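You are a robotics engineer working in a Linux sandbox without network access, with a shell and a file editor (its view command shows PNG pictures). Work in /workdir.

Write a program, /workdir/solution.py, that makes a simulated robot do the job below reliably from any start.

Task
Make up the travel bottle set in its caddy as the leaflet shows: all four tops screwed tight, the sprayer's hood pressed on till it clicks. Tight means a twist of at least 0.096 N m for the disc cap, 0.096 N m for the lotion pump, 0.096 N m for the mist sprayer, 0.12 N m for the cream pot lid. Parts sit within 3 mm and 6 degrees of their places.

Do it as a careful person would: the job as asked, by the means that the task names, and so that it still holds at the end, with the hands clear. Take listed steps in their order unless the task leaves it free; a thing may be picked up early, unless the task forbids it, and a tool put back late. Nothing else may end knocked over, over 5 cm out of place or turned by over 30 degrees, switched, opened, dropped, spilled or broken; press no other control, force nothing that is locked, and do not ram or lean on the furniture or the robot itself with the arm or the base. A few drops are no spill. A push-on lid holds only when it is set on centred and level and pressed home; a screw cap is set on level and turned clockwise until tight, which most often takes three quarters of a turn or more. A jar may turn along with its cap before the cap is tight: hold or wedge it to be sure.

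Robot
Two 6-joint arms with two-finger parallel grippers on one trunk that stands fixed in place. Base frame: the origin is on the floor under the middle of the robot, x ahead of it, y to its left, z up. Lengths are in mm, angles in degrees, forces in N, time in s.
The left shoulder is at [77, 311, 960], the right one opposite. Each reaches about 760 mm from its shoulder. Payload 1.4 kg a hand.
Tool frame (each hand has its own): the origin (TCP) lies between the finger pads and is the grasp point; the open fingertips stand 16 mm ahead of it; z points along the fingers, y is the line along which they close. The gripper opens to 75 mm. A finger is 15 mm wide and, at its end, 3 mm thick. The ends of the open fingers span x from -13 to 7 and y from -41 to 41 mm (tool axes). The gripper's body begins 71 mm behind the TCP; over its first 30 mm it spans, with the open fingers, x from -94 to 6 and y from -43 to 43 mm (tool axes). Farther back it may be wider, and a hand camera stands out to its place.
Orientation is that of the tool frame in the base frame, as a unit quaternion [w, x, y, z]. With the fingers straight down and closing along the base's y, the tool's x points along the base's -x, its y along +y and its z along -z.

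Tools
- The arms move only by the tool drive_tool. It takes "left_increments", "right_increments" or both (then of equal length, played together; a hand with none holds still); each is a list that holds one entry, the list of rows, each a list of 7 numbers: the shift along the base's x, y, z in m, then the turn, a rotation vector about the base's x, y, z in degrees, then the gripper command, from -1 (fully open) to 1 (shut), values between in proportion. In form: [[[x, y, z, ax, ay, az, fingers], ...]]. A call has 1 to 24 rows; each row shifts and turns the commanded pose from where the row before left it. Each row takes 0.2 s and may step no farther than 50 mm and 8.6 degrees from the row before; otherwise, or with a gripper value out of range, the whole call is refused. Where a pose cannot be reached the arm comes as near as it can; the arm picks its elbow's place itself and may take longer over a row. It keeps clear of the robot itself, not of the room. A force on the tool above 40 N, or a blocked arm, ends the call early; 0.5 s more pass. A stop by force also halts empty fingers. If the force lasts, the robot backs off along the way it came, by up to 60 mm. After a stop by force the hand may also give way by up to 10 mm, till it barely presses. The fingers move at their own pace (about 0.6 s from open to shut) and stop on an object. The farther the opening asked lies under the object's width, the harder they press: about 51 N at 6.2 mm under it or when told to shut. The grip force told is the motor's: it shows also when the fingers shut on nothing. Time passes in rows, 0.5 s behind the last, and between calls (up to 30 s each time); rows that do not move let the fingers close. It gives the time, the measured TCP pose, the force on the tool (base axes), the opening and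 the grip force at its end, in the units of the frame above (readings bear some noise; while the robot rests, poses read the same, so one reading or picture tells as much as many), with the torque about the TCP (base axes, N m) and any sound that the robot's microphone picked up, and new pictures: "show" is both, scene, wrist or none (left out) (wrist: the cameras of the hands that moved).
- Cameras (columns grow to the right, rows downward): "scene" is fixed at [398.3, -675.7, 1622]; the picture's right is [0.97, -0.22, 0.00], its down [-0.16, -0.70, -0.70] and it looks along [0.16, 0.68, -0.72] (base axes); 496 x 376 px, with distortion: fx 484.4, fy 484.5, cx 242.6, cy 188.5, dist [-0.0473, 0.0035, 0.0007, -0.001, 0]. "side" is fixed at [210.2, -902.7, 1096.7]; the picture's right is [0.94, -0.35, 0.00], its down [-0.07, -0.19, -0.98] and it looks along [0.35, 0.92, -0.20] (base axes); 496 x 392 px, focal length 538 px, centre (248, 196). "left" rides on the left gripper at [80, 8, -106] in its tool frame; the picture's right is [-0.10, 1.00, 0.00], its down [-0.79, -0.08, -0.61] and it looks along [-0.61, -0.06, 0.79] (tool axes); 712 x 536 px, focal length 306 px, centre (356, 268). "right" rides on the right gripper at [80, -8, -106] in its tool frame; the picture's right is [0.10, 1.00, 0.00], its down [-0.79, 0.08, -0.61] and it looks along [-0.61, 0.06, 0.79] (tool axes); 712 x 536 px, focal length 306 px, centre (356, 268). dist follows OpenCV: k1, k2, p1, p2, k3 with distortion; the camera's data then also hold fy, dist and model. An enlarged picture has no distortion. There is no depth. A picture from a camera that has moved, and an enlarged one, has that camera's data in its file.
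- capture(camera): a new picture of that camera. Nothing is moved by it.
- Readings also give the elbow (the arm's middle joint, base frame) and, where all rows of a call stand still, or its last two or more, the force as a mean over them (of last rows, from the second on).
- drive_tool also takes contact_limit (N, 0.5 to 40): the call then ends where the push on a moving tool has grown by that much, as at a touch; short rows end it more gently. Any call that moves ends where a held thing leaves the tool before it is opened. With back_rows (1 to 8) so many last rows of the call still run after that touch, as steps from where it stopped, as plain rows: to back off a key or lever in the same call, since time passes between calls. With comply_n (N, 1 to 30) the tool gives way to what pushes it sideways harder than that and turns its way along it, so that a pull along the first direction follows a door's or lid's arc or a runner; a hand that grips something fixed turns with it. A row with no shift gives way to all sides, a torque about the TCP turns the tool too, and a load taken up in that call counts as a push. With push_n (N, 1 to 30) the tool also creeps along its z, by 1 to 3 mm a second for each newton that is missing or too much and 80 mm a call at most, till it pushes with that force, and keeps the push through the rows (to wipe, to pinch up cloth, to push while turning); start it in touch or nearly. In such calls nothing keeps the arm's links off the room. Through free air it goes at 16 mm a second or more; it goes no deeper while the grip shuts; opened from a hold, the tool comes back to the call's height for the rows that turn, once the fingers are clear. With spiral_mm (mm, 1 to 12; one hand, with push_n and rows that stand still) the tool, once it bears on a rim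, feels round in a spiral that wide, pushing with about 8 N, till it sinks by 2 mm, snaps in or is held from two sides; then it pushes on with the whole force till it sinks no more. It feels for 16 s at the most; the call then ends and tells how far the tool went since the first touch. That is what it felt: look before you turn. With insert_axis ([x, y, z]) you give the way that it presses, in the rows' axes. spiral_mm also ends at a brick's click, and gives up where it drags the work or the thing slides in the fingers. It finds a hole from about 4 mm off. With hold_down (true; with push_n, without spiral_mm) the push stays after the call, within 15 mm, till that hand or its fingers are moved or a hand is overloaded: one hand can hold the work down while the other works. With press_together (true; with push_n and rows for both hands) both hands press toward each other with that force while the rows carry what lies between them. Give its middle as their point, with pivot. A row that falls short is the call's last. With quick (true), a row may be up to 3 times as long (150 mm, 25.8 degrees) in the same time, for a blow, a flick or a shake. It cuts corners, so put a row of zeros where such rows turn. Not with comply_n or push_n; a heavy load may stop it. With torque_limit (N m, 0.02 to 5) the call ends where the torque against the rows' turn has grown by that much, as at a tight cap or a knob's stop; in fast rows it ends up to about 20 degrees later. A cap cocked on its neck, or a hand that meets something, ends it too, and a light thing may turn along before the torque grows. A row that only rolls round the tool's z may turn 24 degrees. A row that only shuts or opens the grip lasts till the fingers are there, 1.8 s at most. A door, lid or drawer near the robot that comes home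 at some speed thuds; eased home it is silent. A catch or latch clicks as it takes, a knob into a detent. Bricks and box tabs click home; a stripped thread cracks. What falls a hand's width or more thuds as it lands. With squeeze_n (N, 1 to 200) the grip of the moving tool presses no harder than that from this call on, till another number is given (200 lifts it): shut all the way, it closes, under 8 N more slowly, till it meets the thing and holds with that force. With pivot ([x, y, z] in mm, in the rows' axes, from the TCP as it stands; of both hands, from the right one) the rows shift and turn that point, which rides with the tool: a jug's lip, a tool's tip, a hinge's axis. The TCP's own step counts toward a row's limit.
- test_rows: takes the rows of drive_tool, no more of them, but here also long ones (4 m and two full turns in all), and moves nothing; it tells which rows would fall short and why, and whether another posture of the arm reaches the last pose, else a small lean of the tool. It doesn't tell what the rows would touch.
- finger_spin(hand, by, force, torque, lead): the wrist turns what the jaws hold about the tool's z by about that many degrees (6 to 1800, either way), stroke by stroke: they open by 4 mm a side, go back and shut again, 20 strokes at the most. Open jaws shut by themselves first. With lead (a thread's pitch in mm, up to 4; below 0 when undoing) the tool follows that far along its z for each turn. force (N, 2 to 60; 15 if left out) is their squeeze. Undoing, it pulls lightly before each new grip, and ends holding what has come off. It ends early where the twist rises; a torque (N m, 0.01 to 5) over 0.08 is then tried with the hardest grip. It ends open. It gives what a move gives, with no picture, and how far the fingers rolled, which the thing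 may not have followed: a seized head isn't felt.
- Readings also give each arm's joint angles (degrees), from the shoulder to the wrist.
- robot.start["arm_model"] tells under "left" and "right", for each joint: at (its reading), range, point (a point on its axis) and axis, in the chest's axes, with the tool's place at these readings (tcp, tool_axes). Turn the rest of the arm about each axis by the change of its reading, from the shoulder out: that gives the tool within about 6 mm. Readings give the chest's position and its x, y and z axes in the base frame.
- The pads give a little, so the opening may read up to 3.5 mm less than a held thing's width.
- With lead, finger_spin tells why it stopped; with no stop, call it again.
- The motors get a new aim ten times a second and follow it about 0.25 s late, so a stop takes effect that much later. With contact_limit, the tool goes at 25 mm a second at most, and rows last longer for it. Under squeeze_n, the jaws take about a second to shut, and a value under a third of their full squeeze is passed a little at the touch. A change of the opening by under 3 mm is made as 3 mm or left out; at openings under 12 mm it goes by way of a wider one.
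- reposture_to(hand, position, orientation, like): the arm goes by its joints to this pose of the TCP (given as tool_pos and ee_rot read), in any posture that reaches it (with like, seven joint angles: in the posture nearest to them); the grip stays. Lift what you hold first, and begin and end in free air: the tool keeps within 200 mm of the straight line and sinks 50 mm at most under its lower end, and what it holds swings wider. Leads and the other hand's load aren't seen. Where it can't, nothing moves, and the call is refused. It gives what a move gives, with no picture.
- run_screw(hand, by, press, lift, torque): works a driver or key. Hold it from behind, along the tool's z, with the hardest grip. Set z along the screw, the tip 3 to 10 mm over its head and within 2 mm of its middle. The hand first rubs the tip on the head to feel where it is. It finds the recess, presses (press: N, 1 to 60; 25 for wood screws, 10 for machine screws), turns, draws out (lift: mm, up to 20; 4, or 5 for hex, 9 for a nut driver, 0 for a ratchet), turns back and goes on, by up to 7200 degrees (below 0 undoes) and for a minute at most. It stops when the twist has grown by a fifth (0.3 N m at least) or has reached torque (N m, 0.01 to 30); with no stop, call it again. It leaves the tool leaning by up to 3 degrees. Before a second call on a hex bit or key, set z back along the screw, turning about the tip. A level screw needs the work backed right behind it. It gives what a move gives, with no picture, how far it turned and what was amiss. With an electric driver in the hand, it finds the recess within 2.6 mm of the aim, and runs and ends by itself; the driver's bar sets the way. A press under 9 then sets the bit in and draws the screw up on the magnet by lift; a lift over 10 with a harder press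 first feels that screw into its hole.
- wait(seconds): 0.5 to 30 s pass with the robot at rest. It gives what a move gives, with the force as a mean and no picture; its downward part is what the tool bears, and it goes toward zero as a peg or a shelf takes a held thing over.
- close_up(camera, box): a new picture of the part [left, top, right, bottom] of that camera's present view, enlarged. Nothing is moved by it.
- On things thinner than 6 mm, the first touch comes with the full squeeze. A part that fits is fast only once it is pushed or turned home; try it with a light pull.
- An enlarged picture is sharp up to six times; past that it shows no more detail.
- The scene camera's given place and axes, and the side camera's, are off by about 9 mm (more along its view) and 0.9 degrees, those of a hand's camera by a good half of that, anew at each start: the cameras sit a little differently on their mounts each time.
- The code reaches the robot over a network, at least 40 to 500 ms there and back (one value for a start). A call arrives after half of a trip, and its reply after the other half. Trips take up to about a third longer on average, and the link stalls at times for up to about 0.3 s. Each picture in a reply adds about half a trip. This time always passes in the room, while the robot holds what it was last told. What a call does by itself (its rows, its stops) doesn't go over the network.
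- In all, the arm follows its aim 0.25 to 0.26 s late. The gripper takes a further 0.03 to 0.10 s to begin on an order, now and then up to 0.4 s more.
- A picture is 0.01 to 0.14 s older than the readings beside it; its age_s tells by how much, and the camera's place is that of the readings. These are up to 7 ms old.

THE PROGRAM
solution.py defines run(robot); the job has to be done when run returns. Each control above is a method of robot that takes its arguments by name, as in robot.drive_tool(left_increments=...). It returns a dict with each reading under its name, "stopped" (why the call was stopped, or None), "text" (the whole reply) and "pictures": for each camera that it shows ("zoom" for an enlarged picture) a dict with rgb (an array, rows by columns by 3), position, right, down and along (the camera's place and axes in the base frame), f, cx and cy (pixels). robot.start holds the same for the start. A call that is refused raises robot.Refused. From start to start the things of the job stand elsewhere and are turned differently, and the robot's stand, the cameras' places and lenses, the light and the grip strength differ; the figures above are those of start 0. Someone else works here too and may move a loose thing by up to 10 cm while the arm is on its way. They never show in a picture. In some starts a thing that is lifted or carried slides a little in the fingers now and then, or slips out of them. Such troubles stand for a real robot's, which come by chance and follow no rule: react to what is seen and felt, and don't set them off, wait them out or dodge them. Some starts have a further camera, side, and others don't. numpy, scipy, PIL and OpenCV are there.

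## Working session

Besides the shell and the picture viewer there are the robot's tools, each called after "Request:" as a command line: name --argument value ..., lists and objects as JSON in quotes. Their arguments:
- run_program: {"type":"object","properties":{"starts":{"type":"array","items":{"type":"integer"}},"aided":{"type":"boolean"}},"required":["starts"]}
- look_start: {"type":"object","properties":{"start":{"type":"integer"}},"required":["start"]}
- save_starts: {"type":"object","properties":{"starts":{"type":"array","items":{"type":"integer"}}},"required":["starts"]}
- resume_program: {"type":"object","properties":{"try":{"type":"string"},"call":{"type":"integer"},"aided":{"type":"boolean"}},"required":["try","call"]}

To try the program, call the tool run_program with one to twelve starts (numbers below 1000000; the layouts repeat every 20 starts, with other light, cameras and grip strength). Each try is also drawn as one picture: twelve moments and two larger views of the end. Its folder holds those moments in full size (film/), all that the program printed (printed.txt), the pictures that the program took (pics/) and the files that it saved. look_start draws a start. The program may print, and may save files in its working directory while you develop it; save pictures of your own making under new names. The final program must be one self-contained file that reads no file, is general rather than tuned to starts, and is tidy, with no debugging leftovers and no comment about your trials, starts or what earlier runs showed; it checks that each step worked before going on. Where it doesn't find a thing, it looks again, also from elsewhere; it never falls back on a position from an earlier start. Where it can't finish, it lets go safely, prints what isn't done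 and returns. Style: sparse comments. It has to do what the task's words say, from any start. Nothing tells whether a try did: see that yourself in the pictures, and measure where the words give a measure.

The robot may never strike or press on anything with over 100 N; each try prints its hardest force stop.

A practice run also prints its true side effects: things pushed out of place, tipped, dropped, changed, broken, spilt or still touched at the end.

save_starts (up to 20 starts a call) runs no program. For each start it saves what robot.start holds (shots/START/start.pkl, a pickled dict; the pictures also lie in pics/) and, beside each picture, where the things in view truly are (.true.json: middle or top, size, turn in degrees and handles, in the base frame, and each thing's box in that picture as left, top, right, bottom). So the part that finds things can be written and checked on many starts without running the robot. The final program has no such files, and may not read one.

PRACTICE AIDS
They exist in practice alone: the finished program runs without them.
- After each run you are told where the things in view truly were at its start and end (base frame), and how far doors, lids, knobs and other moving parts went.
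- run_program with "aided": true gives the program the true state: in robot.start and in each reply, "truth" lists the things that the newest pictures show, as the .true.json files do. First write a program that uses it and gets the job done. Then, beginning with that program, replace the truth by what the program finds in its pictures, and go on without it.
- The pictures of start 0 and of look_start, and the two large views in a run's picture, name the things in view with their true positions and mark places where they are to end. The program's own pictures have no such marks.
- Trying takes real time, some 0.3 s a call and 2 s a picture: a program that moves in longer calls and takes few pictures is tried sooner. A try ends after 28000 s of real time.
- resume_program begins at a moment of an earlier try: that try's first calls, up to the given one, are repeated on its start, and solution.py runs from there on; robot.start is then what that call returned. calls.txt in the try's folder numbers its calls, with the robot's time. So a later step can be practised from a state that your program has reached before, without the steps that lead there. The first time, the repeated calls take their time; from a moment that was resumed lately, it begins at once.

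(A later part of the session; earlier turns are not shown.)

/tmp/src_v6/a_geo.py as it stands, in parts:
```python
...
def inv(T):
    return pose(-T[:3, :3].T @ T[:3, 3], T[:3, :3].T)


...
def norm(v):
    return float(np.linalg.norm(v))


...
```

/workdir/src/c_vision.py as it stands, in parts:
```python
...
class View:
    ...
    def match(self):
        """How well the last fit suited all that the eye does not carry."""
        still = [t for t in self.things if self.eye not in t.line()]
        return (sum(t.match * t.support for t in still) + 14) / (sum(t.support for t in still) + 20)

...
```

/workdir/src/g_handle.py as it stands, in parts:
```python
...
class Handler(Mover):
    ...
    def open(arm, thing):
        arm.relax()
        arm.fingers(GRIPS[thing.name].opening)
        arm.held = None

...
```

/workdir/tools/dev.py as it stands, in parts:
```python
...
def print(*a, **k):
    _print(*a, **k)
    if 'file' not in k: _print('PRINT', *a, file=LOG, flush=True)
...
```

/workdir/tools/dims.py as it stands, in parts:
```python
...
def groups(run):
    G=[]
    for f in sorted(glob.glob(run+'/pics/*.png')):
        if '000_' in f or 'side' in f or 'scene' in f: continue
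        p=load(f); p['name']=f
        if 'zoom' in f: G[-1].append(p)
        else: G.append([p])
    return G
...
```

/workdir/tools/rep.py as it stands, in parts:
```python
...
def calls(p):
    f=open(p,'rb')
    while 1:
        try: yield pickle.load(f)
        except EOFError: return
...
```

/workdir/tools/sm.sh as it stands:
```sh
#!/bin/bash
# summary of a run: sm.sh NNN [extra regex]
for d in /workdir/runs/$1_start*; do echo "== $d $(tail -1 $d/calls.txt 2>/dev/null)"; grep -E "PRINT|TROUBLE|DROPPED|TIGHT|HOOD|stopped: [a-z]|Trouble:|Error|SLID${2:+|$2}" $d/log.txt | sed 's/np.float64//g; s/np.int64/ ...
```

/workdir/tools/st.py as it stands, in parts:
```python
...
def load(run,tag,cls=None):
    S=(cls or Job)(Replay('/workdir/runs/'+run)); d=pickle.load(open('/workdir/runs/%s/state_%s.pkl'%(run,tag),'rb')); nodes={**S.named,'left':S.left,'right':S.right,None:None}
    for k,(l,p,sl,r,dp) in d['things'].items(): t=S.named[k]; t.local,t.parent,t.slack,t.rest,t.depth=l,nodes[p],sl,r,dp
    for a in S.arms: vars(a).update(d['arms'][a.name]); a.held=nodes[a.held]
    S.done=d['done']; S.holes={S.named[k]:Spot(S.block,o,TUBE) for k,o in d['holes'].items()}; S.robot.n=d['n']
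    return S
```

View /tmp/m.png

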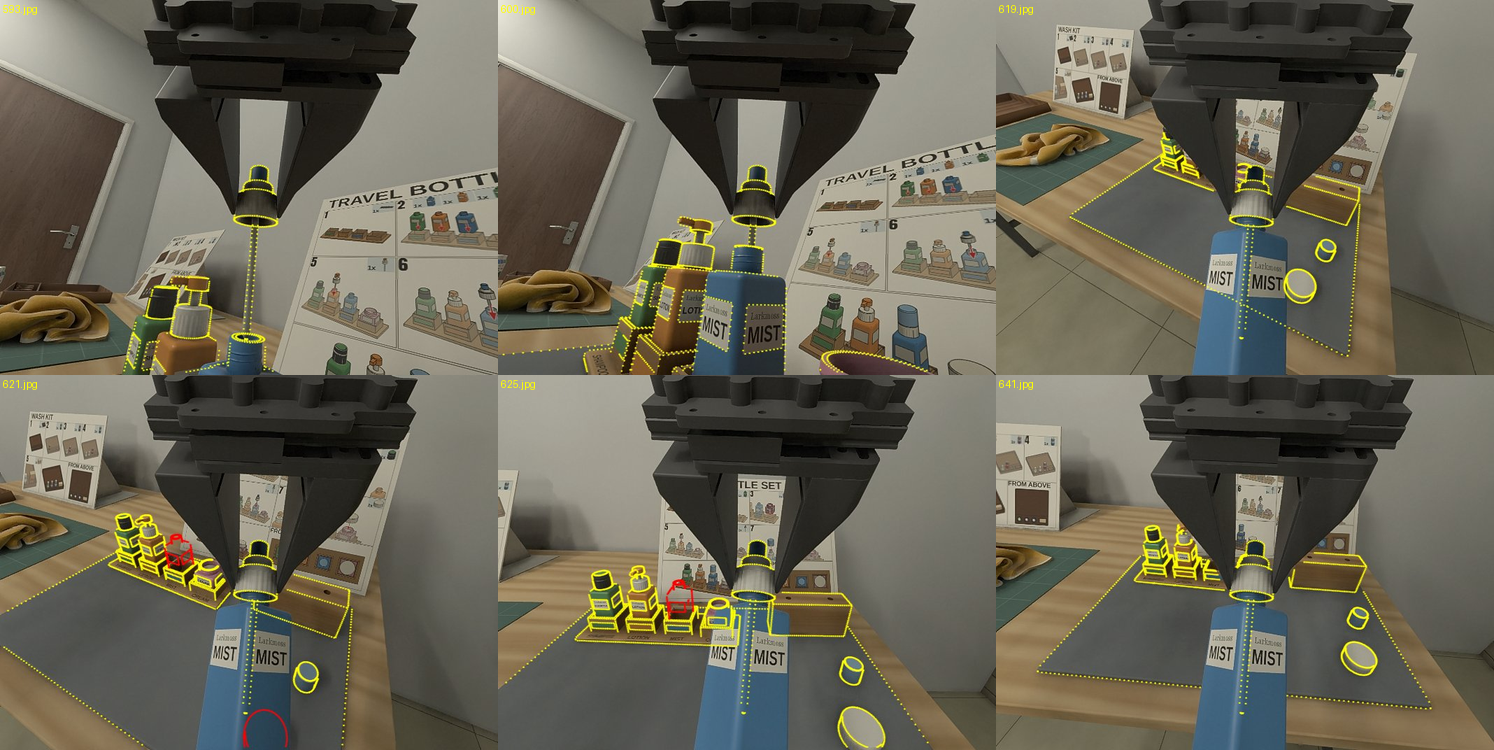

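```bash
cd /workdir; grep -n -B14 -A6 "TROUBLE" runs/023_start18/log.txt | cut -c1-220 | head -60; echo; grep -c "was blocked" runs/02[1-4]*/log.txt | grep -v ":0"; tools/sm.sh 024 "poor look" | cut -c1-200 | head -120
```

```text
383-      blue est-true [ 0.8 -0.4  0.3] lean 0.1/0 yaw -2/-93.0 [754.0, 843.0]
384-      sprayer est-true [-1.2 -8.6 -0.6] lean 2.0/2 yaw 42/-42.0 [862.0, 960.0]
385-#603 t=1176 look right innov [ 0.74  1.37  0.12 -0.21  0.06  0.02] all 0.72 orange:0.59/17 blue:0.78/82[ 0.1 -0.4 -0.   0.   0.   0. ] sprayer:0.84/200[ 0.9  1.5  0.2 -0.1 -0.   0. ] 1.8s
386-      caddy est-true [ 0.7 -0.3 -0.1] lean 0.1/0 yaw -2/-93.0 [748.0, 782.0]
387-      blue est-true [ 1.  -0.8  0.3] lean 0.1/0 yaw -2/-93.0 [754.0, 843.0]
388-      sprayer est-true [ 1.1 -6.8 -0.7] lean 0.3/1 yaw 42/-42.0 [845.0, 943.0]
389-#608 t=1186 look right innov [ 0.47  0.43  0.71 -0.   -0.03 -0.04] all 0.79 blue:0.68/104[ 1.4  0.7 -0.  -0.   0.2  0.3] sprayer:0.90/178[ 0.7  0.7  0.8 -0.1  0.4 -0. ] 2.3s
390-      caddy est-true [ 0.7 -0.3 -0.1] lean 0.1/0 yaw -2/-93.0 [748.0, 782.0]
391-      blue est-true [ 1.5 -1.1 -0.7] lean 0.2/2 yaw -1/-93.0 [754.0, 844.0]
392-      sprayer est-true [-1.  -6.4 -0.8] lean 3.6/3 yaw 43/-42.0 [828.0, 927.0]
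393-      sink 51.9 aim 45.8 [ 2.54  0.39  0.    0.83 -1.55  0.05] 0
394-      sink 51.3 aim 51.9 [ 2.53 -0.06  0.    0.59 -1.23 -0.25] 2
395-      sink 50.5 aim 51.3 [ 1.12 -0.59  0.    0.09 -0.63 -0.07] 3.5
396-  #618 drive_tool stopped: stopped in row 3 (right hand): the arm was blocked; the commanded pose is now the measured one {'stopped in row 3 (right hand)': 'the arm was blocked; the commanded pose is now the measured
397:TROUBLE ['sprayer'] the right arm was stopped on its way down
398-#624 t=1221 look right innov [-0.5   2.87  1.26 -0.31  0.02  0.24] all 0.66 board:0.87/189 block:0.50/109 hood:0.30/101 sprayer:0.70/202[-0.7  2.8  2.  -0.4  0.1  0.3] 1.2s
399-      sprayer est-true [ 4.6 -7.6 -2.7] lean 64.8/63 yaw 14/-72.0 [924.0, 991.0]
400-#626 t=1225 look right innov [-2.66  2.63  1.27 -0.34 -0.02 -0.  ] all 0.83 board:0.63/125 sprayer:0.73/201[-2.6  2.5  1.1 -0.3 -0.1 -0.1] 1.3s
401-      sprayer est-true [ 3.7 -3.  -2.3] lean 59.3/58 yaw 13/-72.0 [889.0, 963.0]
402-#628 t=1228 look right innov [ 0.18  2.5   1.27 -0.54 -0.21  0.03] all 0.86 board:0.96/74 sprayer:0.60/199[ 0.2  2.3  1.2 -0.6 -0.4  0.1] 1.5s
403-      sprayer est-true [ 1.8 -4.1  0.2] lean 47.2/46 yaw -11/-96.0 [883.0, 970.0]
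--
417-      sprayer est-true [-1.4 -4.9 -0.7] lean 0.3/0 yaw 34/-35.0 [845.0, 942.0]
418-#650 t=1282 look right innov [ 0.49  0.56  0.1  -0.24  0.04  0.01] all 0.86 board:0.80/10 caddy:0.88/154[-5.3 -4.  -0.   0.  -0.  -1. ] blue:0.82/168[-2.7 -1.4  0.3 -0.   0.2 -0.8] pot:0.50/8 sprayer:0.86/156[ 0.7  0
419-      caddy est-true [-3.5 -3.4 -0.1] lean 0.1/0 yaw -3/-93.0 [748.0, 782.0]
420-      blue est-true [-3.2 -4.1 -0.8] lean 0.2/0 yaw -3/-93.0 [754.0, 843.0]
421-      sprayer est-true [-3.5 -4.9 -1.1] lean 0.6/1 yaw 34/-35.0 [803.0, 901.0]
422-      sink 10.5 aim 14.4 [-0.59  0.12  0.   -0.15  0.24 -0.02] 0
423-      sink 7.4 aim 10.4 [-1.26  0.48  0.   -0.08  0.25  0.16] 0
424-      sink 5.5 aim 6.4 [-0.5   0.46  0.   -0.16  0.04  0.08] 0
425-      sink 0.0 aim 2.4 [-0.95  0.03  0.   -0.15  0.21  0.04] 0
426-      sink -0.2 aim -1.6 [-0.41  0.27 -0.   -0.09  0.06  0.03] 0
427-      sink -0.7 aim -5.6 [ 0.35  0.68 -0.    0.21 -0.44  0.02] 0
428-      sink -0.2 aim -0.7 [ 0.18  0.87 -0.    0.24 -0.1   0.01] 2
429-      sink -1.1 aim -0.2 [-0.21 -0.06 -0.   -0.05 -0.03  0.02] 3.5
430-  #661 drive_tool stopped: stopped in row 3 (right hand): the arm was blocked; the commanded pose is now the measured one {'stopped in row 3 (right hand)': 'the arm was blocked; the commanded pose is now the measured
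431:TROUBLE ['sprayer'] the right arm was stopped on its way down
432-#667 t=1315 look right innov [ 0.25  0.22  0.63 -0.27  0.06 -0.12] all 0.75 board:0.83/190 caddy:0.58/219 block:0.54/129 sprayer:0.72/200[ 0.1  0.2  1.  -0.5  0.5 -0.1] 1.3s
433-      sprayer est-true [ 4.2 -3.9 -2.8] lean 63.4/65 yaw 14/-65.0 [923.0, 992.0]
434-#671 t=1321 look right innov [-3.02 -0.29 -1.48 -0.17  0.39  0.18] all 0.73 board:0.73/129 blue:0.38/204 lid:0.07/82 sprayer:0.77/200[-3.1 -0.3 -1.5 -0.2  0.4  0.2] 5.5s
435-      sprayer est-true [ 4.6 -3.3 -2.7] lean 58.7/60 yaw 14/-64.0 [891.0, 966.0]
436-#675 t=1327 look right innov [ 1.14  2.2   3.05  0.01 -0.4   0.12] all 0.78 board:0.92/74 blue:0.30/208 sprayer:0.75/200[ 1.3  2.   3.   0.  -0.3  0.1] 4.3s
437-      sprayer est-true [ 1.1 -3.9 -1. ] lean 46.7/49 yaw -11/-86.0 [885.0, 973.0]
--
445-      poor look 0.61
446-#692 t=1372 look right innov [-0.98  0.21 -3.4  -0.22  0.35  0.13] all 0.55 orange:0.50/10 blue:0.00/76[-1.   2.3 -0.  -0.1 -0.   0.3] disc:0.59/109 sprayer:0.60/200[-1.1  0.2 -3.5 -0.2  0.4  0.1] 16.6s
447-      caddy est-true [ 1.8  0.6 -0.1] lean 0.1/0 yaw -2/-93.0 [748.0, 782.0]
448-      blue est-true [  0.9  -0.5 -74.7] lean 0.1/3 yaw -2/-93.0 [827.0, 919.0]
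449-      sprayer est-true [-1.3 -3.4  0.5] lean 0.7/3 yaw 34/-36.0 [850.0, 949.0]
450-      hold sprayer None match 0.60 -> 0.67 [ 1.33 -0.07  1.74 -0.18  0.76  0.77]
451-      hold sprayer 0 match 0.60 -> 0.67 [ 1.33 -0.07  1.73 -0.15  0.75  0.78]
452-      hold sprayer 18 match 0.60 -> 0.68 [ 1.39 -0.07  1.66 -0.53  0.81  0.65]
453-      hold sprayer -18 match 0.60 -> 0.43 [ -5.74  -0.17   7.33   0.53 -14.6   -0.5 ]
454-#695 t=1380 look right innov [ 0.22  0.11 -0.03 -0.04  0.02 -0.  ] all 0.55 orange:0.42/12 blue:0.00/81[0. 0. 0. 0. 0. 0.] disc:0.59/111 sprayer:0.61/200[ 0.8  0.5 -1.7 -0.2  0.4 -0. ] 1.8s
455-      caddy est-true [ 1.8  0.6 -0.1] lean 0.1/0 yaw -2/-93.0 [748.0, 782.0]
456-      blue est-true [ -0.1  -3.5 -70.7] lean 0.1/2 yaw -2/-92.0 [823.0, 914.0]
457-      sprayer est-true [-0.5 -3.6 -0.2] lean 0.6/2 yaw 34/-35.0 [846.0, 945.0]
458-      share blue 0.07 0.34 match 0.00
459:TROUBLE ['sprayer'] the blue is not where it was
460-#701 t=1393 look right innov [-0.99  0.76  1.3  -0.22 -0.23 -0.06] all 0.86 board:0.87/188 sprayer:0.70/199[-0.9  0.7  1.4 -0.1 -0.6  0. ] 1.7s

runs/023_start18/log.txt:8
runs/023_start6/log.txt:3
runs/024_start38/log.txt:1
== /workdir/runs/024_start20 1105 1784.2 s drive_tool
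SLID orange [-0.02 -0.04 -2.34  0.   -1.17  0.2 ]
TIGHT disc 1 625.5 height 77.1 caddy [649.21  99.22 757.53] -0.7239293827886353
TIGHT pump 1 672.0 height 77.1 caddy [648.6  100.04 757.53] -1.1269459147500323
TIGHT sprayer 1 692 height 76.7 caddy [648.14 100.47 757.53] -1.2955903858877567
TROUBLE ['hood'] the hood is not where it was
HOOD [ 0.01  0.02 17.42] 0.16344914229294355
TIGHT lid 1 717.0 height 40.7 caddy [647.39 101.74 757.51] -2.3455383991772765
PRINT The set is made up.
== /workdir/runs/024_start21 1122 1728.8 s drive_tool
TIGHT disc 1 624.0 height 77.3 caddy [654.3  108.22 765.08] -0.4945842172361496
TIGHT pump 1 660.0 height 76.8 caddy [654.86 108.69 765.08] -0.5622027450360363
TIGHT sprayer 1 695.0 height 76.8 caddy [651.8  110.35 765.09] -2.3370205063093725
HOOD [ 0.    0.14 17.23] 0.2690457127730724
TIGHT lid 1 714.0 height 40.7 caddy [654.51 113.   765.09] -2.374824570821353
PRINT The set is made up.
== /workdir/runs/024_start25 1041 1700.4 s drive_tool
TIGHT disc 1 633.0 height 77.4 caddy [652.31 115.   758.12] -1.7306219753415166
TIGHT pump 1 678.0 height 76.9 caddy [651.03 116.23 758.12] -2.4250255334108237
TIGHT sprayer 1 703.5 height 76.9 caddy [650.4  116.93 758.13] -2.82045354005854
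HOOD [ 0.02  0.2  17.39] 0.21997679336647338
TIGHT lid 1 717.5 height 40.7 caddy [651.44 118.36 758.13] -4.694602594908859
PRINT The set is made up.
== /workdir/runs/024_start26 1267 1988.9 s drive_tool
TIGHT disc 1 615.0 height 76.9 caddy [647.17  95.84 744.68] 1.183170451840701
TIGHT pump 1 660.0 height 76.9 caddy [646.49  96.25 744.68] 1.0562176015045697
TIGHT sprayer 1 697.5 height 76.8 caddy [645.84  96.82 744.68] 0.732673155600026
HOOD [-0.02  0.1  17.43] 0.13866312716522258
TIGHT lid 0 1111 height 41.5 caddy [648.66  99.97 744.7 ] 1.008366237575315
TROUBLE ['lid'] the lid does not screw down
TIGHT lid 1 123.0 height 40.4 caddy [649.31 101.42 744.69] 1.139180057540837
PRINT The set is made up.
== /workdir/runs/024_start28 1131 1789.1 s drive_tool
TIGHT disc 1 630.0 height 76.6 caddy [655.8   98.26 764.36] -0.6142516234848376
TIGHT pump 1 721.5 height 76.9 caddy [654.45  98.75 764.36] -0.504094023795152
TIGHT sprayer 1 686 height 76.8 caddy [653.56  99.13 764.36] -0.6212199552638998
HOOD [ 0.04  0.02 17.38] 0.12695310998966747
TIGHT lid 1 683.0 height 40.7 caddy [652.48 100.92 764.35] -1.7531310289196476
PRINT The set is made up.
== /workdir/runs/024_start29 1113 1912.5 s drive_tool
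TIGHT disc 1 636.0 height 77.1 caddy [666.48 106.2  752.84] 0.9752416940060702
TIGHT pump 1 730.0 height 76.9 caddy [665.18 106.87 752.84] 0.1092016268540659
TIGHT sprayer 1 682.5 height 76.8 caddy [662.67 108.29 752.85] -1.2487132945234674
HOOD [ 0.01  0.14 17.41] 0.07785530885521273
TIGHT lid 1 711.0 height 40.6 caddy [668.57 111.83 752.86] -3.5151367743936826
PRINT The set is made up.
== /workdir/runs/024_start31 1122 1777.6 s drive_tool
TIGHT disc 1 639.0 height 77.3 caddy [663.63  89.48 732.29] -1.4020002103277995
TIGHT pump 1 726.5 height 76.8 caddy [664.52  89.94 732.3 ] -1.827456995614193
TIGHT sprayer 1 673.5 height 76.8 caddy [665.07  90.01 732.31] -2.0538722182248184
HOOD [ 0.1   0.1  17.16] 0.3102537661992894
TIGHT lid 1 711.0 height 40.7 caddy [665.12  91.41 732.32] -2.849201056448504
PRINT The set is made up.
== /workdir/runs/024_start33 1149 1738.7 s drive_tool
TIGHT disc 1 624.0 height 76.6 caddy [644.69 110.61 758.96] -0.572145054917071
TIGHT pump 1 706.5 height 77.1 caddy [643.67 111.06 758.97] -0.710525620701388
TIGHT sprayer 1 690.0 height 76.7 caddy [642.79 111.8  758.96] -0.651189451976875
HOOD [-0.08  0.12 17.31] 0.2487705066687075
TIGHT lid 1 718.5 height 40.6 caddy [643.32 113.87 758.94] -1.176561964259458
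PRINT The set is made up.
== /workdir/runs/024_start37 1153 1862.2 s drive_tool
TIGHT disc 1 639.0 height 77.1 caddy [656.56 101.83 758.65] -0.6522991187239917
TIGHT pump 1 746.5 height 76.9 caddy [656.65 102.35 758.66] -1.2786995622343875
TIGHT sprayer 1 708.0 height 76.8 caddy [656.59 102.47 758.66] -1.768852478457316
HOOD [-0.13  0.01 17.17] 0.2811072885519115
TROUBLE ['lid'] the lid is not where it was
TIGHT lid 1 726.0 height 40.5 caddy [659.63 104.86 758.66] -1.4644173368272264
PRINT The set is made up.
== /workdir/runs/024_start38 645 1016.2 s capture
TIGHT disc 1 640.5 height 76.6 caddy [652.07 104.18 739.96] 0.3723669834346026
TIGHT pump 1 726.5 height 76.8 caddy [652.26 105.11 739.97] -0.9027498021513713
  #613 drive_tool stopped: stopped in row 3 (right hand): the arm was blocked; the commanded pose is now the measured one {'stopped in row 3 (right hand)': 'the arm was blocked; the commande
TROUBLE ['sprayer'] the right arm was stopped on its way down
      poor look 0.36
TypeError: 'NoneType' object is not subscriptable
PRINT , apply(inv(self.board.T), best[1][:3, 3]) + (575, 25, 0))
TypeError: 'NoneType' object is not subscriptable
```

```bash
cd /workdir; cat > tools/blk.py <<'E'
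import pickle,sys,glob,numpy as np
from scipy.spatial.transform import Rotation as R
np.set_printoptions(precision=1,suppress=True,linewidth=200)
rows_=[]
for path in sorted(glob.glob('/workdir/runs/02[0-9]_*/calls.pkl')+glob.glob('/workdir/runs/01[7-9]_*/calls.pkl')):
    f=open(path,'rb'); n=-1; cmd={}; last={}; dirty=set()
    while True:
        try: name,k,r=pickle.load(f)
        except Exception: break
        n+=1
        def rd(a):
            w,x,y,z=r[a+'_ee_rot']; return np.array(r[a+'_tool_pos'],float),R.from_quat([x,y,z,w])
        if n==0:
            if 'left_ee_rot' not in r: break
            for a in('left','right'): cmd[a]=rd(a); last[a]=rd(a)
            continue
        if name!='drive_tool': continue
        for a in('left','right'):
            rows=k.get(a+'_increments')
            if not rows: continue
            p,q=cmd[a]; p0=p.copy()
            for row in rows[0]: p=p+1000*np.array(row[:3]); q=R.from_rotvec(row[3:6],degrees=True)*q
            m,mq=rd(a); off=p-m; ang=np.degrees((q*mq.inv()).magnitude())
            blocked='blocked' in str(r.get('stopped'))
            if a not in dirty and (np.linalg.norm(off)>35 or blocked): rows_.append((np.linalg.norm(off),ang,blocked,path.split('/')[3],n,a,np.linalg.norm(p-p0),np.linalg.norm(m-last[a][0]),len(rows[0])))
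            cmd[a]=(p,q); last[a]=(m,mq)
            if r.get('stopped') or 'out of reach' in r['text']: cmd[a]=(m,mq); dirty.add(a)
rows_.sort()
print(len(rows_))
for x in rows_:
    if x[2] or x[0]>52: print('%.1f %.1f'%x[:2],x[2:6],'cmd step %.1f moved %.1f rows %d'%x[6:])
E
python3 tools/blk.py | tail -70
```

```text
56.1 8.2 (False, '021_start5', 654, 'right') cmd step 21.6 moved 1.4 rows 3
56.1 9.4 (False, '024_start33', 429, 'left') cmd step 23.8 moved 1.7 rows 3
56.2 7.8 (False, '023_start19', 918, 'right') cmd step 17.6 moved 1.1 rows 3
56.7 9.3 (False, '023_start3', 859, 'left') cmd step 24.1 moved 1.5 rows 3
56.7 8.5 (False, '022_start11', 1009, 'right') cmd step 21.1 moved 1.1 rows 3
56.8 8.0 (False, '024_start29', 925, 'right') cmd step 17.1 moved 1.0 rows 3
56.9 8.8 (False, '024_start33', 920, 'left') cmd step 16.6 moved 1.4 rows 3
57.1 8.8 (False, '022_start9', 731, 'right') cmd step 23.3 moved 1.5 rows 3
57.2 8.2 (False, '023_start3', 902, 'right') cmd step 16.6 moved 1.1 rows 3
57.3 8.5 (False, '021_start5', 889, 'right') cmd step 21.8 moved 1.2 rows 3
57.4 8.4 (False, '021_start6', 656, 'right') cmd step 20.6 moved 1.1 rows 3
57.9 14.3 (False, '018_start7', 17, 'left') cmd step 0.0 moved 0.9 rows 12
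58.1 9.4 (False, '023_start14', 388, 'left') cmd step 19.9 moved 1.6 rows 3
58.4 9.8 (False, '023_start0', 377, 'left') cmd step 24.0 moved 2.0 rows 3
58.4 8.7 (False, '022_start12', 630, 'right') cmd step 21.9 moved 1.6 rows 3
58.4 8.3 (False, '021_start0', 890, 'right') cmd step 23.4 moved 1.5 rows 3
58.6 8.8 (False, '022_start8', 409, 'right') cmd step 22.0 moved 1.2 rows 3
58.7 9.4 (False, '024_start29', 389, 'left') cmd step 19.6 moved 1.4 rows 3
58.7 11.5 (False, '018_start7', 16, 'left') cmd step 0.0 moved 0.7 rows 12
59.0 9.5 (False, '024_start26', 394, 'left') cmd step 20.3 moved 1.4 rows 3
59.0 15.5 (False, '017_start7', 87, 'left') cmd step 0.0 moved 0.1 rows 3
59.1 15.5 (False, '017_start7', 86, 'left') cmd step 0.0 moved 1.4 rows 8
59.1 8.4 (False, '022_start7', 931, 'right') cmd step 16.7 moved 0.6 rows 3
59.2 9.4 (False, '018_start7', 15, 'left') cmd step 34.5 moved 2.7 rows 3
59.4 9.3 (False, '024_start37', 398, 'left') cmd step 23.7 moved 1.2 rows 3
59.6 9.7 (False, '023_start15', 379, 'left') cmd step 26.4 moved 1.2 rows 3
60.3 9.4 (True, '024_start38', 613, 'right') cmd step 22.8 moved 2.8 rows 3
60.4 12.9 (False, '017_start7', 84, 'left') cmd step 0.0 moved 1.1 rows 8
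60.4 12.9 (False, '017_start7', 85, 'left') cmd step 0.0 moved 0.1 rows 3
60.7 8.9 (False, '022_start7', 586, 'right') cmd step 27.3 moved 1.3 rows 3
61.0 9.3 (False, '022_start11', 678, 'right') cmd step 23.6 moved 2.5 rows 3
61.4 11.2 (False, '017_start7', 83, 'left') cmd step 0.0 moved 0.1 rows 3
61.4 9.6 (False, '017_start7', 81, 'left') cmd step 18.0 moved 2.2 rows 1
61.4 9.6 (False, '024_start25', 590, 'right') cmd step 15.8 moved 0.7 rows 3
61.5 11.2 (False, '017_start7', 82, 'left') cmd step 0.0 moved 0.6 rows 8
62.4 9.0 (False, '024_start28', 834, 'right') cmd step 19.5 moved 1.1 rows 3
62.6 8.9 (False, '023_start0', 607, 'right') cmd step 30.4 moved 1.4 rows 3
62.7 9.4 (False, '022_start10', 575, 'right') cmd step 28.7 moved 1.7 rows 3
62.8 9.7 (False, '022_start12', 414, 'right') cmd step 22.1 moved 1.1 rows 3
62.9 9.4 (False, '022_start4', 365, 'right') cmd step 24.6 moved 1.2 rows 3
63.2 9.4 (False, '023_start2', 637, 'right') cmd step 24.9 moved 1.7 rows 3
63.4 9.7 (False, '022_start4', 569, 'right') cmd step 18.4 moved 1.4 rows 3
63.6 9.2 (False, '023_start19', 628, 'right') cmd step 29.9 moved 1.9 rows 3
64.1 9.2 (False, '024_start20', 614, 'right') cmd step 20.1 moved 1.0 rows 3
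64.4 9.4 (False, '022_start13', 590, 'right') cmd step 19.7 moved 1.1 rows 3
65.2 9.2 (False, '024_start33', 637, 'right') cmd step 25.4 moved 1.7 rows 3
65.2 9.8 (False, '022_start8', 646, 'right') cmd step 22.0 moved 1.2 rows 3
65.8 11.1 (True, '023_start18', 618, 'right') cmd step 20.1 moved 6.7 rows 3
66.1 9.6 (False, '023_start16', 632, 'right') cmd step 20.4 moved 0.4 rows 3
66.3 10.6 (False, '019_start7', 8, 'left') cmd step 17.5 moved 1.5 rows 3
66.4 9.6 (False, '023_start3', 624, 'right') cmd step 18.9 moved 0.9 rows 3
67.1 9.7 (False, '024_start37', 619, 'right') cmd step 18.9 moved 1.5 rows 3
67.3 9.7 (False, '023_start6', 608, 'right') cmd step 23.5 moved 1.3 rows 3
67.6 9.9 (False, '023_start2', 660, 'right') cmd step 20.9 moved 1.3 rows 3
67.8 9.8 (False, '023_start14', 598, 'right') cmd step 24.1 moved 1.3 rows 3
67.8 9.8 (False, '022_start7', 613, 'right') cmd step 22.1 moved 1.4 rows 3
68.2 23.8 (True, '018_start7', 19, 'left') cmd step 0.0 moved 12.7 rows 12
68.9 10.0 (False, '024_start26', 597, 'right') cmd step 20.1 moved 0.7 rows 3
72.1 10.4 (False, '022_start10', 364, 'right') cmd step 30.4 moved 2.6 rows 3
72.7 11.8 (False, '019_start7', 9, 'left') cmd step 6.5 moved 0.4 rows 3
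73.5 10.1 (False, '022_start9', 479, 'right') cmd step 32.9 moved 1.8 rows 3
77.9 12.5 (False, '019_start7', 10, 'left') cmd step 6.0 moved 0.8 rows 3
85.1 13.9 (False, '019_start7', 11, 'left') cmd step 6.9 moved 0.7 rows 3
91.1 14.6 (False, '019_start7', 12, 'left') cmd step 6.4 moved 0.5 rows 3
96.6 15.6 (False, '019_start7', 13, 'left') cmd step 6.4 moved 0.9 rows 3
103.1 16.8 (False, '019_start7', 14, 'left') cmd step 6.4 moved 0.5 rows 3
118.7 19.9 (True, '019_start7', 15, 'left') cmd step 6.3 moved 9.5 rows 3
142.3 10.1 (False, '021_start0', 181, 'left') cmd step 158.6 moved 51.9 rows 14
353.3 73.3 (False, '021_start8', 859, 'right') cmd step 312.6 moved 54.0 rows 24
379.9 31.9 (False, '021_start6', 673, 'left') cmd step 338.1 moved 78.6 rows 24
```

```bash
cd /workdir; python3 - <<'E'
import glob,re,collections
res=collections.defaultdict(list)
for p in sorted(glob.glob('runs/02[2-4]_*/log.txt')):
    seq=[]
    for l in open(p):
        m=re.match(r'\s+sink (\S+) aim (\S+) .*\] (\S+)$',l)
        if m: seq.append(tuple(map(float,m.groups())))
        m=re.match(r'\s+landed (\w+) (\S+)',l)
        if m and seq:
            h={s[2]:s[0] for s in seq}
            if 5 in h: res[m[1]].append((h[0],h[2],h[3.5],h[5],float(m[2]),p.split('/')[1], sum(1 for a,b in zip(seq,seq[1:]) if a[2] and not b[2])))
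        if m or 'touch' in l or 'TROUBLE' in l: seq=[]
import numpy as np
for k,v in res.items():
    a=np.array([x[:5] for x in v]); print(k,len(v),'mean',a.mean(0).round(1),'sd',a.std(0).round(1),'h2-h5 max',(a[:,1]-a[:,3]).max().round(1),'h3.5-h5 max',(a[:,2]-a[:,3]).max().round(1),'restarts',sum(x[6] for x in v), 'landed range', a[:,4].min(), a[:,4].max())
E
grep -n "stroke lid\|height\|closed lid\|landed lid\|SLID\|TROUBLE" runs/024_start26/log.txt | sed -n '/landed lid/,$p' | cut -c1-200
```

```text
green 30 mean [-0.4 -0.5 -1.4 -2.1  0.6] sd [1.  1.  1.1 1.1 1.1] h2-h5 max 2.4 h3.5-h5 max 1.3 restarts 6 landed range -0.8 4.8
orange 31 mean [ 0.4  0.1 -0.6 -1.5  1.2] sd [5.  5.  5.1 4.8 4.8] h2-h5 max 2.9 h3.5-h5 max 2.4 restarts 12 landed range -1.4 27.1
blue 29 mean [-0.5 -0.8 -1.7 -2.5  0.3] sd [0.4 0.5 0.6 0.7 0.7] h2-h5 max 2.5 h3.5-h5 max 1.5 restarts 8 landed range -1.4 1.4
pot 29 mean [-0.6 -0.9 -1.9 -2.8 -0. ] sd [0.4 0.5 0.6 0.8 0.8] h2-h5 max 3.3 h3.5-h5 max 1.8 restarts 11 landed range -1.7 1.8
disc 31 mean [-0.1 -0.3 -0.9 -1.6  1.2] sd [1.8 1.8 1.8 1.9 1.8] h2-h5 max 2.5 h3.5-h5 max 1.4 restarts 4 landed range -0.8 8.0
pump 29 mean [-0.6 -0.6 -1.5 -2.6  0.2] sd [0.4 0.4 0.5 0.7 0.7] h2-h5 max 3.2 h3.5-h5 max 1.9 restarts 3 landed range -1.2 1.1
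sprayer 29 mean [-0.1 -0.5 -1.5 -2.6  0.2] sd [1.7 1.7 1.7 1.7 1.6] h2-h5 max 3.1 h3.5-h5 max 1.8 restarts 4 landed range -1.6 6.0
hood 45 mean [-0.3 -0.7 -1.4 -2.3  0.4] sd [1.6 1.5 1.4 1.5 1.5] h2-h5 max 3.1 h3.5-h5 max 2.0 restarts 12 landed range -2.6 6.2
lid 26 mean [-0.6 -0.9 -1.9 -2.7  0.1] sd [0.8 0.9 0.9 1.  1. ] h2-h5 max 2.9 h3.5-h5 max 1.4 restarts 23 landed range -3.5 1.9
547:   landed lid -0.2 0
549:   stroke lid 15 [0.01 0.   0.01] base 0.04 41.6
564:   height 46.4 yaw -11 caddy [647.49  98.95 744.68] 0.7
565:      closed lid 41.2 [ 0.94  0.47  2.31  0.19 -0.31 -0.16]
566:   stroke lid 75 [-0.01  0.    0.02 -0.02  0.   -0.04  0.04 -0.03] base 0.04 41.2
570:   height 45.8 yaw -86 caddy [647.75  99.14 744.68] 0.7
571:      closed lid 40.9 [-0.29  0.5   0.3   0.24 -0.05  0.05]
572:   stroke lid 75 [-0.06 -0.01 -0.01  0.02  0.    0.04 -0.02 -0.01] base 0.04 40.9
576:   height 45.1 yaw -161 caddy [647.83  99.49 744.68] 0.8
577:      closed lid 41.2 [-0.1  -0.27 -2.29 -0.06  0.1  -0.04]
578:   stroke lid 0 [] base 0.04 41.2
582:   height 45.1 yaw -161 caddy [648.03  99.7  744.68] 0.8
583:      closed lid 41.2 [ 1.15  0.58  1.23 -0.   -0.14 -0.33]
584:   stroke lid 75 [ 0.   -0.05  0.   -0.01  0.   -0.02  0.02 -0.03] base 0.04 41.2
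588:   height 44.5 yaw 124 caddy [647.71  99.55 744.68] 0.9
589:      closed lid 41.2 [-0.16  0.08  0.07  0.09  0.13  0.04]
590:   stroke lid 75 [ 0.03  0.04  0.   -0.01  0.01 -0.04  0.   -0.07] base 0.04 41.2
594:   height 43.9 yaw 49 caddy [648.09  99.68 744.68] 0.9
595:      closed lid 40.9 [-1.02 -0.4  -1.1  -0.14  0.14  0.14]
596:   stroke lid 0 [] base 0.04 40.9
600:   height 43.9 yaw 49 caddy [648.59 100.67 744.68] 1.0
601:      closed lid 40.9 [ 0.11  0.58  1.02  0.07 -0.26  0.08]
602:   stroke lid 75 [-0.02  0.01  0.02 -0.01 -0.03  0.01  0.01  0.02] base 0.04 40.9
606:   height 43.2 yaw -26 caddy [648.63 100.31 744.68] 1.0
607:      closed lid 41.2 [-0.08 -0.22 -1.49 -0.04 -0.05 -0.03]
608:   stroke lid 0 [] base 0.04 41.2
612:   height 43.2 yaw -26 caddy [649.3  100.82 744.69] 0.9
613:      closed lid 41.2 [ 0.89 -0.58  1.11  0.08 -0.03 -0.35]
614:   stroke lid 75 [-0.02  0.03 -0.01 -0.02  0.01 -0.04  0.    0.02] base 0.04 41.2
618:   height 42.6 yaw -101 caddy [649.3  100.39 744.69] 0.9
619:      closed lid 41.2 [ 0.51 -0.35  0.9   0.12 -0.22  0.19]
620:   stroke lid 0 [] base 0.04 41.2
624:   height 42.6 yaw -101 caddy [649.95 100.58 744.69] 0.9
625:      closed lid 41.2 [-0.   -0.65 -0.71  0.    0.2  -0.14]
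626:   stroke lid 0 [] base 0.04 41.2
630:   height 42.6 yaw -101 caddy [649.99 100.49 744.69] 0.9
631:      closed lid 41.2 [ 0.08  0.3   1.18 -0.02 -0.13  0.05]
632:   stroke lid 66 [-0.04  0.01  0.03  0.    0.02  0.03  0.  ] base 0.04 41.2
636:   height 42.0 yaw -167 caddy [649.31 100.36 744.69] 1.1
637:      closed lid 41.2 [ 0.08 -0.28 -0.29 -0.06  0.23 -0.18]
638:   stroke lid 0 [] base 0.04 41.2
642:   height 42.0 yaw -167 caddy [649.69 100.7  744.69] 1.1
643:      closed lid 41.2 [-0.12 -0.21  0.41  0.03  0.06  0.12]
644:   stroke lid 0 [] base 0.04 41.2
648:   height 42.0 yaw -167 caddy [650.01 101.06 744.69] 1.0
649:      closed lid 41.2 [-0.33  0.01  0.44  0.34 -0.02  0.01]
650:   stroke lid 0 [] base 0.04 41.2
654:   height 42.0 yaw -167 caddy [649.81 100.76 744.69] 1.0
655:      closed lid 41.2 [-0.76 -0.34 -2.42 -0.09  0.4   0.16]
656:   stroke lid 0 [] base 0.04 41.2
660:   height 42.0 yaw -167 caddy [649.28 101.31 744.69] 1.2
661:      closed lid 41.2 [ 0.96 -0.54  0.88 -0.24 -0.23 -0.31]
662:   stroke lid 0 [] base 0.04 41.2
666:   height 42.0 yaw -167 caddy [650.01 100.73 744.69] 1.0
667:      closed lid 41.2 [ 0.68  0.24  2.79  0.06 -0.23 -0.07]
668:   stroke lid 75 [-0.06  0.01  0.03 -0.02  0.02 -0.02 -0.01  0.  ] base 0.04 41.2
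672:   height 41.4 yaw 118 caddy [649.55 100.47 744.69] 1.0
673:      closed lid 40.9 [ 0.4  -0.35 -1.15 -0.06 -0.13 -0.1 ]
674:   stroke lid 0 [] base 0.04 40.9
678:   height 41.4 yaw 118 caddy [650.08 100.84 744.69] 1.1
679:      closed lid 40.9 [-0.34 -0.49 -0.66  0.06  0.09  0.06]
680:   stroke lid 0 [] base 0.04 40.9
684:   height 41.4 yaw 118 caddy [650.2  100.84 744.69] 1.1
685:      closed lid 40.9 [ 0.55  0.03 -0.14 -0.09 -0.12 -0.04]
686:   stroke lid 0 [] base 0.04 40.9
690:   height 41.3 yaw 118 caddy [650.23 101.18 744.69] 1.1
691:      closed lid 40.9 [-0.32 -0.34 -0.32 -0.18  0.02  0.02]
692:   stroke lid 0 [] base 0.04 40.9
696:   height 41.3 yaw 118 caddy [650.64 101.2  744.69] 1.0
697:      closed lid 40.9 [ 0.22  0.06  0.53 -0.14  0.18  0.08]
698:   stroke lid 0 [] base 0.04 40.9
702:   height 41.3 yaw 118 caddy [650.02 101.29 744.69] 1.1
703:      closed lid 40.9 [-0.2   0.03  0.79 -0.16 -0.21  0.09]
704:   stroke lid 0 [] base 0.04 40.9
708:   height 41.3 yaw 118 caddy [649.96 100.87 744.69] 1.1
709:      closed lid 40.9 [ 0.41  0.23 -1.83 -0.09  0.17 -0.25]
710:   stroke lid 0 [] base 0.04 40.9
714:   height 41.4 yaw 118 caddy [650.53 100.73 744.69] 1.0
715:      closed lid 40.9 [ 0.62  0.33  1.72  0.11  0.17 -0.14]
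716:   stroke lid 0 [] base 0.04 40.9
720:   height 41.3 yaw 118 caddy [650.13 101.04 744.69] 1.0
721:      closed lid 40.9 [-0.18 -0.09  1.74  0.2  -0.35 -0.04]
722:   stroke lid 0 [] base 0.04 40.9
726:   height 41.4 yaw 118 caddy [650.06 100.96 744.69] 1.0
727:      closed lid 40.9 [ 1.08  0.13  0.89  0.11 -0.42 -0.07]
728:   stroke lid 0 [] base 0.04 40.9
732:   height 41.3 yaw 118 caddy [650.03 100.77 744.69] 0.9
733:      closed lid 40.9 [-0.38  0.68  0.53  0.29 -0.19  0.  ]
734:   stroke lid 0 [] base 0.04 40.9
738:   height 41.3 yaw 118 caddy [650.24 101.08 744.69] 1.0
739:      closed lid 40.9 [ 0.03 -0.35  0.3   0.31 -0.19  0.04]
740:   stroke lid 0 [] base 0.04 40.9
744:   height 41.3 yaw 118 caddy [649.73 101.1  744.69] 1.1
745:      closed lid 40.9 [-0.54  0.67  0.48 -0.01  0.51  0.11]
746:   stroke lid 0 [] base 0.04 40.9
750:   height 41.3 yaw 118 caddy [650.02 101.15 744.7 ] 1.1
751:      closed lid 40.9 [ 0.1   0.95  0.26  0.12 -0.06  0.12]
752:   stroke lid 0 [] base 0.04 40.9
756:   height 41.2 yaw 118 caddy [650.33 101.17 744.7 ] 1.0
757:      closed lid 40.9 [-0.03  0.35  0.33 -0.16 -0.13  0.21]
758:   stroke lid 0 [] base 0.04 40.9
762:   height 41.2 yaw 118 caddy [650.45 100.94 744.69] 0.9
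763:      closed lid 40.9 [ 0.01 -0.14  1.78  0.04 -0.17  0.11]
764:   stroke lid 0 [] base 0.04 40.9
769:TIGHT lid 0 1111 height 41.5 caddy [648.66  99.97 744.7 ] 1.008366237575315
770:TROUBLE ['lid'] the lid does not screw down
789:   height 41.3 yaw 119 caddy [648.97 100.31 744.68] 1.1
790:      closed lid 41.2 [ 0.91  0.15  2.62 -0.15 -0.16  0.13]
791:   stroke lid 51 [ 0.01 -0.02  0.03  0.01  0.    0.03] base 0.04 41.2
795:   height 41.0 yaw 68 caddy [649.25 100.72 744.69] 1.1
796:      closed lid 41.2 [-0.36  0.53  0.38  0.29 -0.12  0.38]
797:   stroke lid 51 [0.02 0.01 0.   0.   0.01 0.05] base 0.05 41.2
801:   height 40.6 yaw 17 caddy [649.32 101.16 744.69] 1.3
802:      closed lid 40.9 [-0.64  0.31 -0.16  0.28  0.31  0.03]
803:   stroke lid 21.0 [0.02 0.09 0.1  0.12 0.15 0.2  0.16 0.16 0.18 0.2  0.19 0.27] base 0.05 40.9
807:   height 40.7 yaw -4 caddy [649.15 101.85 744.69] 1.3
812:TIGHT lid 1 123.0 height 40.4 caddy [649.31 101.42 744.69] 1.139180057540837
```

```bash
cd /workdir; cat tools/lk.py; cat tools/sub.py; grep -n "SWING" runs/024_start*/log.txt | cut -c1-80 | awk '{print $1,$2,$3,$4,$5}' | sed 's/runs.024_//' | paste - - - - ; grep -c "stroke .* 0 \[\]" runs/02[2-4]*/log.txt | grep -v ":0"; sed -n 540,580p runs/024_start26/log.txt | cut -c1-200
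```

```text
"""iterate over the dumped looks of a run with the current src"""
from rep import *
import rep
rep.say=lambda *a:None; rep.save_state=lambda *a:None
TRUE=dict(green='green refill bottle',orange='orange refill bottle',blue='blue refill bottle',pot='pink cream pot',disc='disc cap',pump='lotion pump',sprayer='mist sprayer',hood='sprayer hood',lid='cream pot lid',caddy='bottle caddy')
def looks(run,want=lambda d:True):
    R=Replay('/workdir/runs/'+run); S=Job(R); nodes={**S.named,'left':S.left,'right':S.right,None:None}
    for d in calls(R.run+'/looks.pkl'):
        if d['n']+1>=len(R.C) or R.C[d['n']+1][0]!='capture' or not want(d): continue
        def reset(d=d):
            e=pickle.loads(pickle.dumps(d))
            for k,(l,p,sl,r,dp) in e['things'].items(): t=S.named[k]; t.local,t.parent,t.slack,t.rest,t.depth=l,nodes[p],sl,r,dp
            for a in S.arms: vars(a).update(e['arms'][a.name]); a.held=nodes[a.held]
            S.done=e['done']; S.holes={S.named[k]:Spot(S.block,o,TUBE) for k,o in e['holes'].items()}; R.n=e['n']
        reset()
        tr=R.C[d['n']+1][2].get('truth') or []; tr=tr['things'] if isinstance(tr,dict) else tr
        truth={k:t for k,v in TRUE.items() for t in tr if t['name']==v}
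        yield S,nodes[d['arm']],[S.named[k] for k in d['named']],truth,d,reset
def world(S,t): return pose((575,25,748))@inv(S.board.T)@t.T
def sub(p,a,b):
    import glob
    p=glob.glob('/workdir/src/%s_*.py'%p)[0]
    s=open(p).read(); assert s.count(a)==1,(p,s.count(a),a); open(p,'w').write(s.replace(a,b))
def span(p,a,b,new):
    import glob
    p=glob.glob('/workdir/src/%s_*.py'%p)[0]
    s=open(p).read(); i=s.index(a); j=s.index(b,i); open(p,'w').write(s[:i]+new+s[j:])
start20/log.txt:215:SWING left 50 -64 44	start20/log.txt:307:SWING left 62 -76 44	start20/log.txt:418:SWING left 50 -64 24	start20/log.txt:591:SWING right 56 -12 68
start21/log.txt:220:SWING left 50 -64 48	start21/log.txt:317:SWING left 62 -72 44	start21/log.txt:420:SWING left 56 -72 32	start21/log.txt:582:SWING right 62 -8 64
start25/log.txt:206:SWING left 50 -64 44	start25/log.txt:302:SWING left 62 -72 44	start25/log.txt:410:SWING left 56 -72 28	start25/log.txt:598:SWING right 62 -16 72
start26/log.txt:202:SWING left 50 -68 48	start26/log.txt:298:SWING left 62 -76 44	start26/log.txt:403:SWING left 50 -68 24	start26/log.txt:554:SWING right 70 -12 68
start26/log.txt:779:SWING right 62 0 56	start28/log.txt:208:SWING left 50 -64 44	start28/log.txt:311:SWING left 62 -72 44	start28/log.txt:426:SWING left 50 -64 24
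start28/log.txt:586:SWING right 56 -12 72	start29/log.txt:209:SWING left 56 -64 48	start29/log.txt:307:SWING left 62 -68 40	start29/log.txt:428:SWING left 56 -64 28
start29/log.txt:623:SWING right 62 -12 72	start31/log.txt:207:SWING left 50 -60 40	start31/log.txt:307:SWING left 62 -68 40	start31/log.txt:417:SWING left 56 -64 20
start31/log.txt:608:SWING right 62 -12 68	start33/log.txt:212:SWING left 50 -68 48	start33/log.txt:309:SWING left 62 -76 44	start33/log.txt:415:SWING left 50 -68 24
start33/log.txt:592:SWING right 56 -12 68	start37/log.txt:207:SWING left 50 -60 40	start37/log.txt:308:SWING left 62 -72 40	start37/log.txt:427:SWING left 56 -68 24
start37/log.txt:634:SWING right 62 -16 72	start38/log.txt:208:SWING left 50 -56 40	start38/log.txt:314:SWING left 62 -68 40	
runs/022_start8/log.txt:1
runs/024_start26/log.txt:26
      lid est-true [-0.2 -0.6 -0.1] lean 0.5/0 yaw 4/-86.0 [810.0, 827.0]
      sink 3.9 aim 3.1 [ 0.72 -0.93  0.   -0.43 -0.29 -0.01] 0
      sink -0.2 aim -0.9 [-0.04 -0.13 -0.   -0.04  0.04 -0.1 ] 0
      sink -0.6 aim -4.9 [ 0.29 -0.14 -0.   -0.04 -0.11 -0.08] 0
      sink -1.5 aim -0.6 [-0.37 -0.02 -0.    0.07  0.04  0.03] 2
      sink -2.4 aim -1.5 [-0.37 -0.16 -0.    0.11  0.14 -0.1 ] 3.5
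      sink -3.0 aim -2.4 [-0.34 -0.06 -0.    0.11  0.04 -0.09] 5.0
   landed lid -0.2 0
STATE lid_on call 840
   stroke lid 15 [0.01 0.   0.01] base 0.04 41.6
#848 t=1351 look left innov [ 0.32 -0.06 -0.46 -0.    0.01  0.03] all 0.93 board:1.00/18 caddy:0.93/533[ 0.5 -0.1  0.  -0.  -0.   0. ] pot:0.99/79[-0.3  0.1  0.  -0.  -0.1 -1.5] lid:0.98/172[-0.4  0.1
      caddy est-true [ 1.1  0.4 -0.1] lean 0.1/0 yaw 0/-90.0 [748.0, 782.0]
      pot est-true [1.1 0.1 0.3] lean 0.1/0 yaw -1/-92.0 [754.0, 805.0]
      lid est-true [ 1.   0.1 -0.4] lean 0.1/0 yaw -12/-101.0 [801.0, 817.0]
SWING right 70 -12 68
#854 t=1369 look right innov [ 0.39 -0.44 -0.05 -0.05  0.01  0.  ] all 0.92 board:0.95/21 caddy:0.91/543[ 0.3  0.6  0.  -0.  -0.  -0.2] pot:0.98/118[ 0.6  0.8  0.  -0.   0.  -0.1] lid:0.80/176[ 0.7  0
      caddy est-true [ 1.4  0.9 -0.1] lean 0.1/0 yaw 0/-90.0 [748.0, 782.0]
      pot est-true [1.7 0.9 0.3] lean 0.1/0 yaw -2/-92.0 [754.0, 805.0]
      lid est-true [ 1.7  0.8 -0.5] lean 0.1/0 yaw -12/-101.0 [801.0, 817.0]
#856 t=1372 look right innov [ 0.08 -0.63  0.03  0.03  0.01 -0.1 ] all 0.90 board:0.23/13 lid:0.98/170[-0.3  0.2  0.1  0.   0.  -0.2] 1.0s
      lid est-true [ 1.4  1.1 -0.5] lean 0.1/0 yaw -13/-101.0 [801.0, 817.0]
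#858 t=1375 look right innov [-0.42  0.17  0.23  0.18  0.01  0.01] all 0.92 board:0.95/38 caddy:0.91/336[ 0.8  1.3  0.  -0.   0.   0.1] lid:0.96/171[ 0.7  1.3 -0.1 -0.   0.   0.2] 1.0s
      caddy est-true [ 1.9  2.4 -0.1] lean 0.1/0 yaw 0/-90.0 [748.0, 782.0]
      lid est-true [ 2.1  2.4 -0.5] lean 0.1/0 yaw -12/-101.0 [801.0, 817.0]
   height 46.4 yaw -11 caddy [647.49  98.95 744.68] 0.7
      closed lid 41.2 [ 0.94  0.47  2.31  0.19 -0.31 -0.16]
   stroke lid 75 [-0.01  0.    0.02 -0.02  0.   -0.04  0.04 -0.03] base 0.04 41.2
#877 t=1403 look right innov [ 0.07 -0.07  0.48 -0.03 -0.02  0.01] all 0.92 board:0.97/37 caddy:0.92/343[ 0.3  0.2 -0.  -0.  -0.  -0. ] lid:0.98/170[-0.1  0.1 -0.1 -0.  -0.  -0.2] 0.9s
      caddy est-true [ 2.2  2.6 -0.1] lean 0.1/0 yaw 0/-90.0 [748.0, 782.0]
      lid est-true [ 2.   2.5 -0.2] lean 0.1/0 yaw -88/-175.0 [800.0, 817.0]
   height 45.8 yaw -86 caddy [647.75  99.14 744.68] 0.7
      closed lid 40.9 [-0.29  0.5   0.3   0.24 -0.05  0.05]
   stroke lid 75 [-0.06 -0.01 -0.01  0.02  0.    0.04 -0.02 -0.01] base 0.04 40.9
#891 t=1425 look right innov [ 0.16 -0.16  0.28  0.05  0.   -0.  ] all 0.90 board:1.00/37 caddy:0.86/344[ 0.1  0.3  0.  -0.  -0.   0.1] lid:0.99/170[ 0.4  0.4  0.  -0.  -0.   0.7] 1.0s
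      caddy est-true [ 1.3  2.9 -0.1] lean 0.1/0 yaw 0/-90.0 [748.0, 782.0]
      lid est-true [ 1.5  1.9 -0.8] lean 0.0/0 yaw -162/110.0 [799.0, 816.0]
   height 45.1 yaw -161 caddy [647.83  99.49 744.68] 0.8
      closed lid 41.2 [-0.1  -0.27 -2.29 -0.06  0.1  -0.04]
   stroke lid 0 [] base 0.04 41.2
#897 t=1433 look right innov [-0.03  0.06 -0.39 -0.03  0.01 -0.  ] all 0.92 board:0.95/38 caddy:0.92/330[ 0.2  0.2  0.  -0.  -0.   0. ] lid:0.96/171[-0.3  0.5 -0.  -0.  -0.   0.8] 1.0s
      caddy est-true [ 1.5  3.1 -0.1] lean 0.1/0 yaw 0/-90.0 [748.0, 782.0]
```

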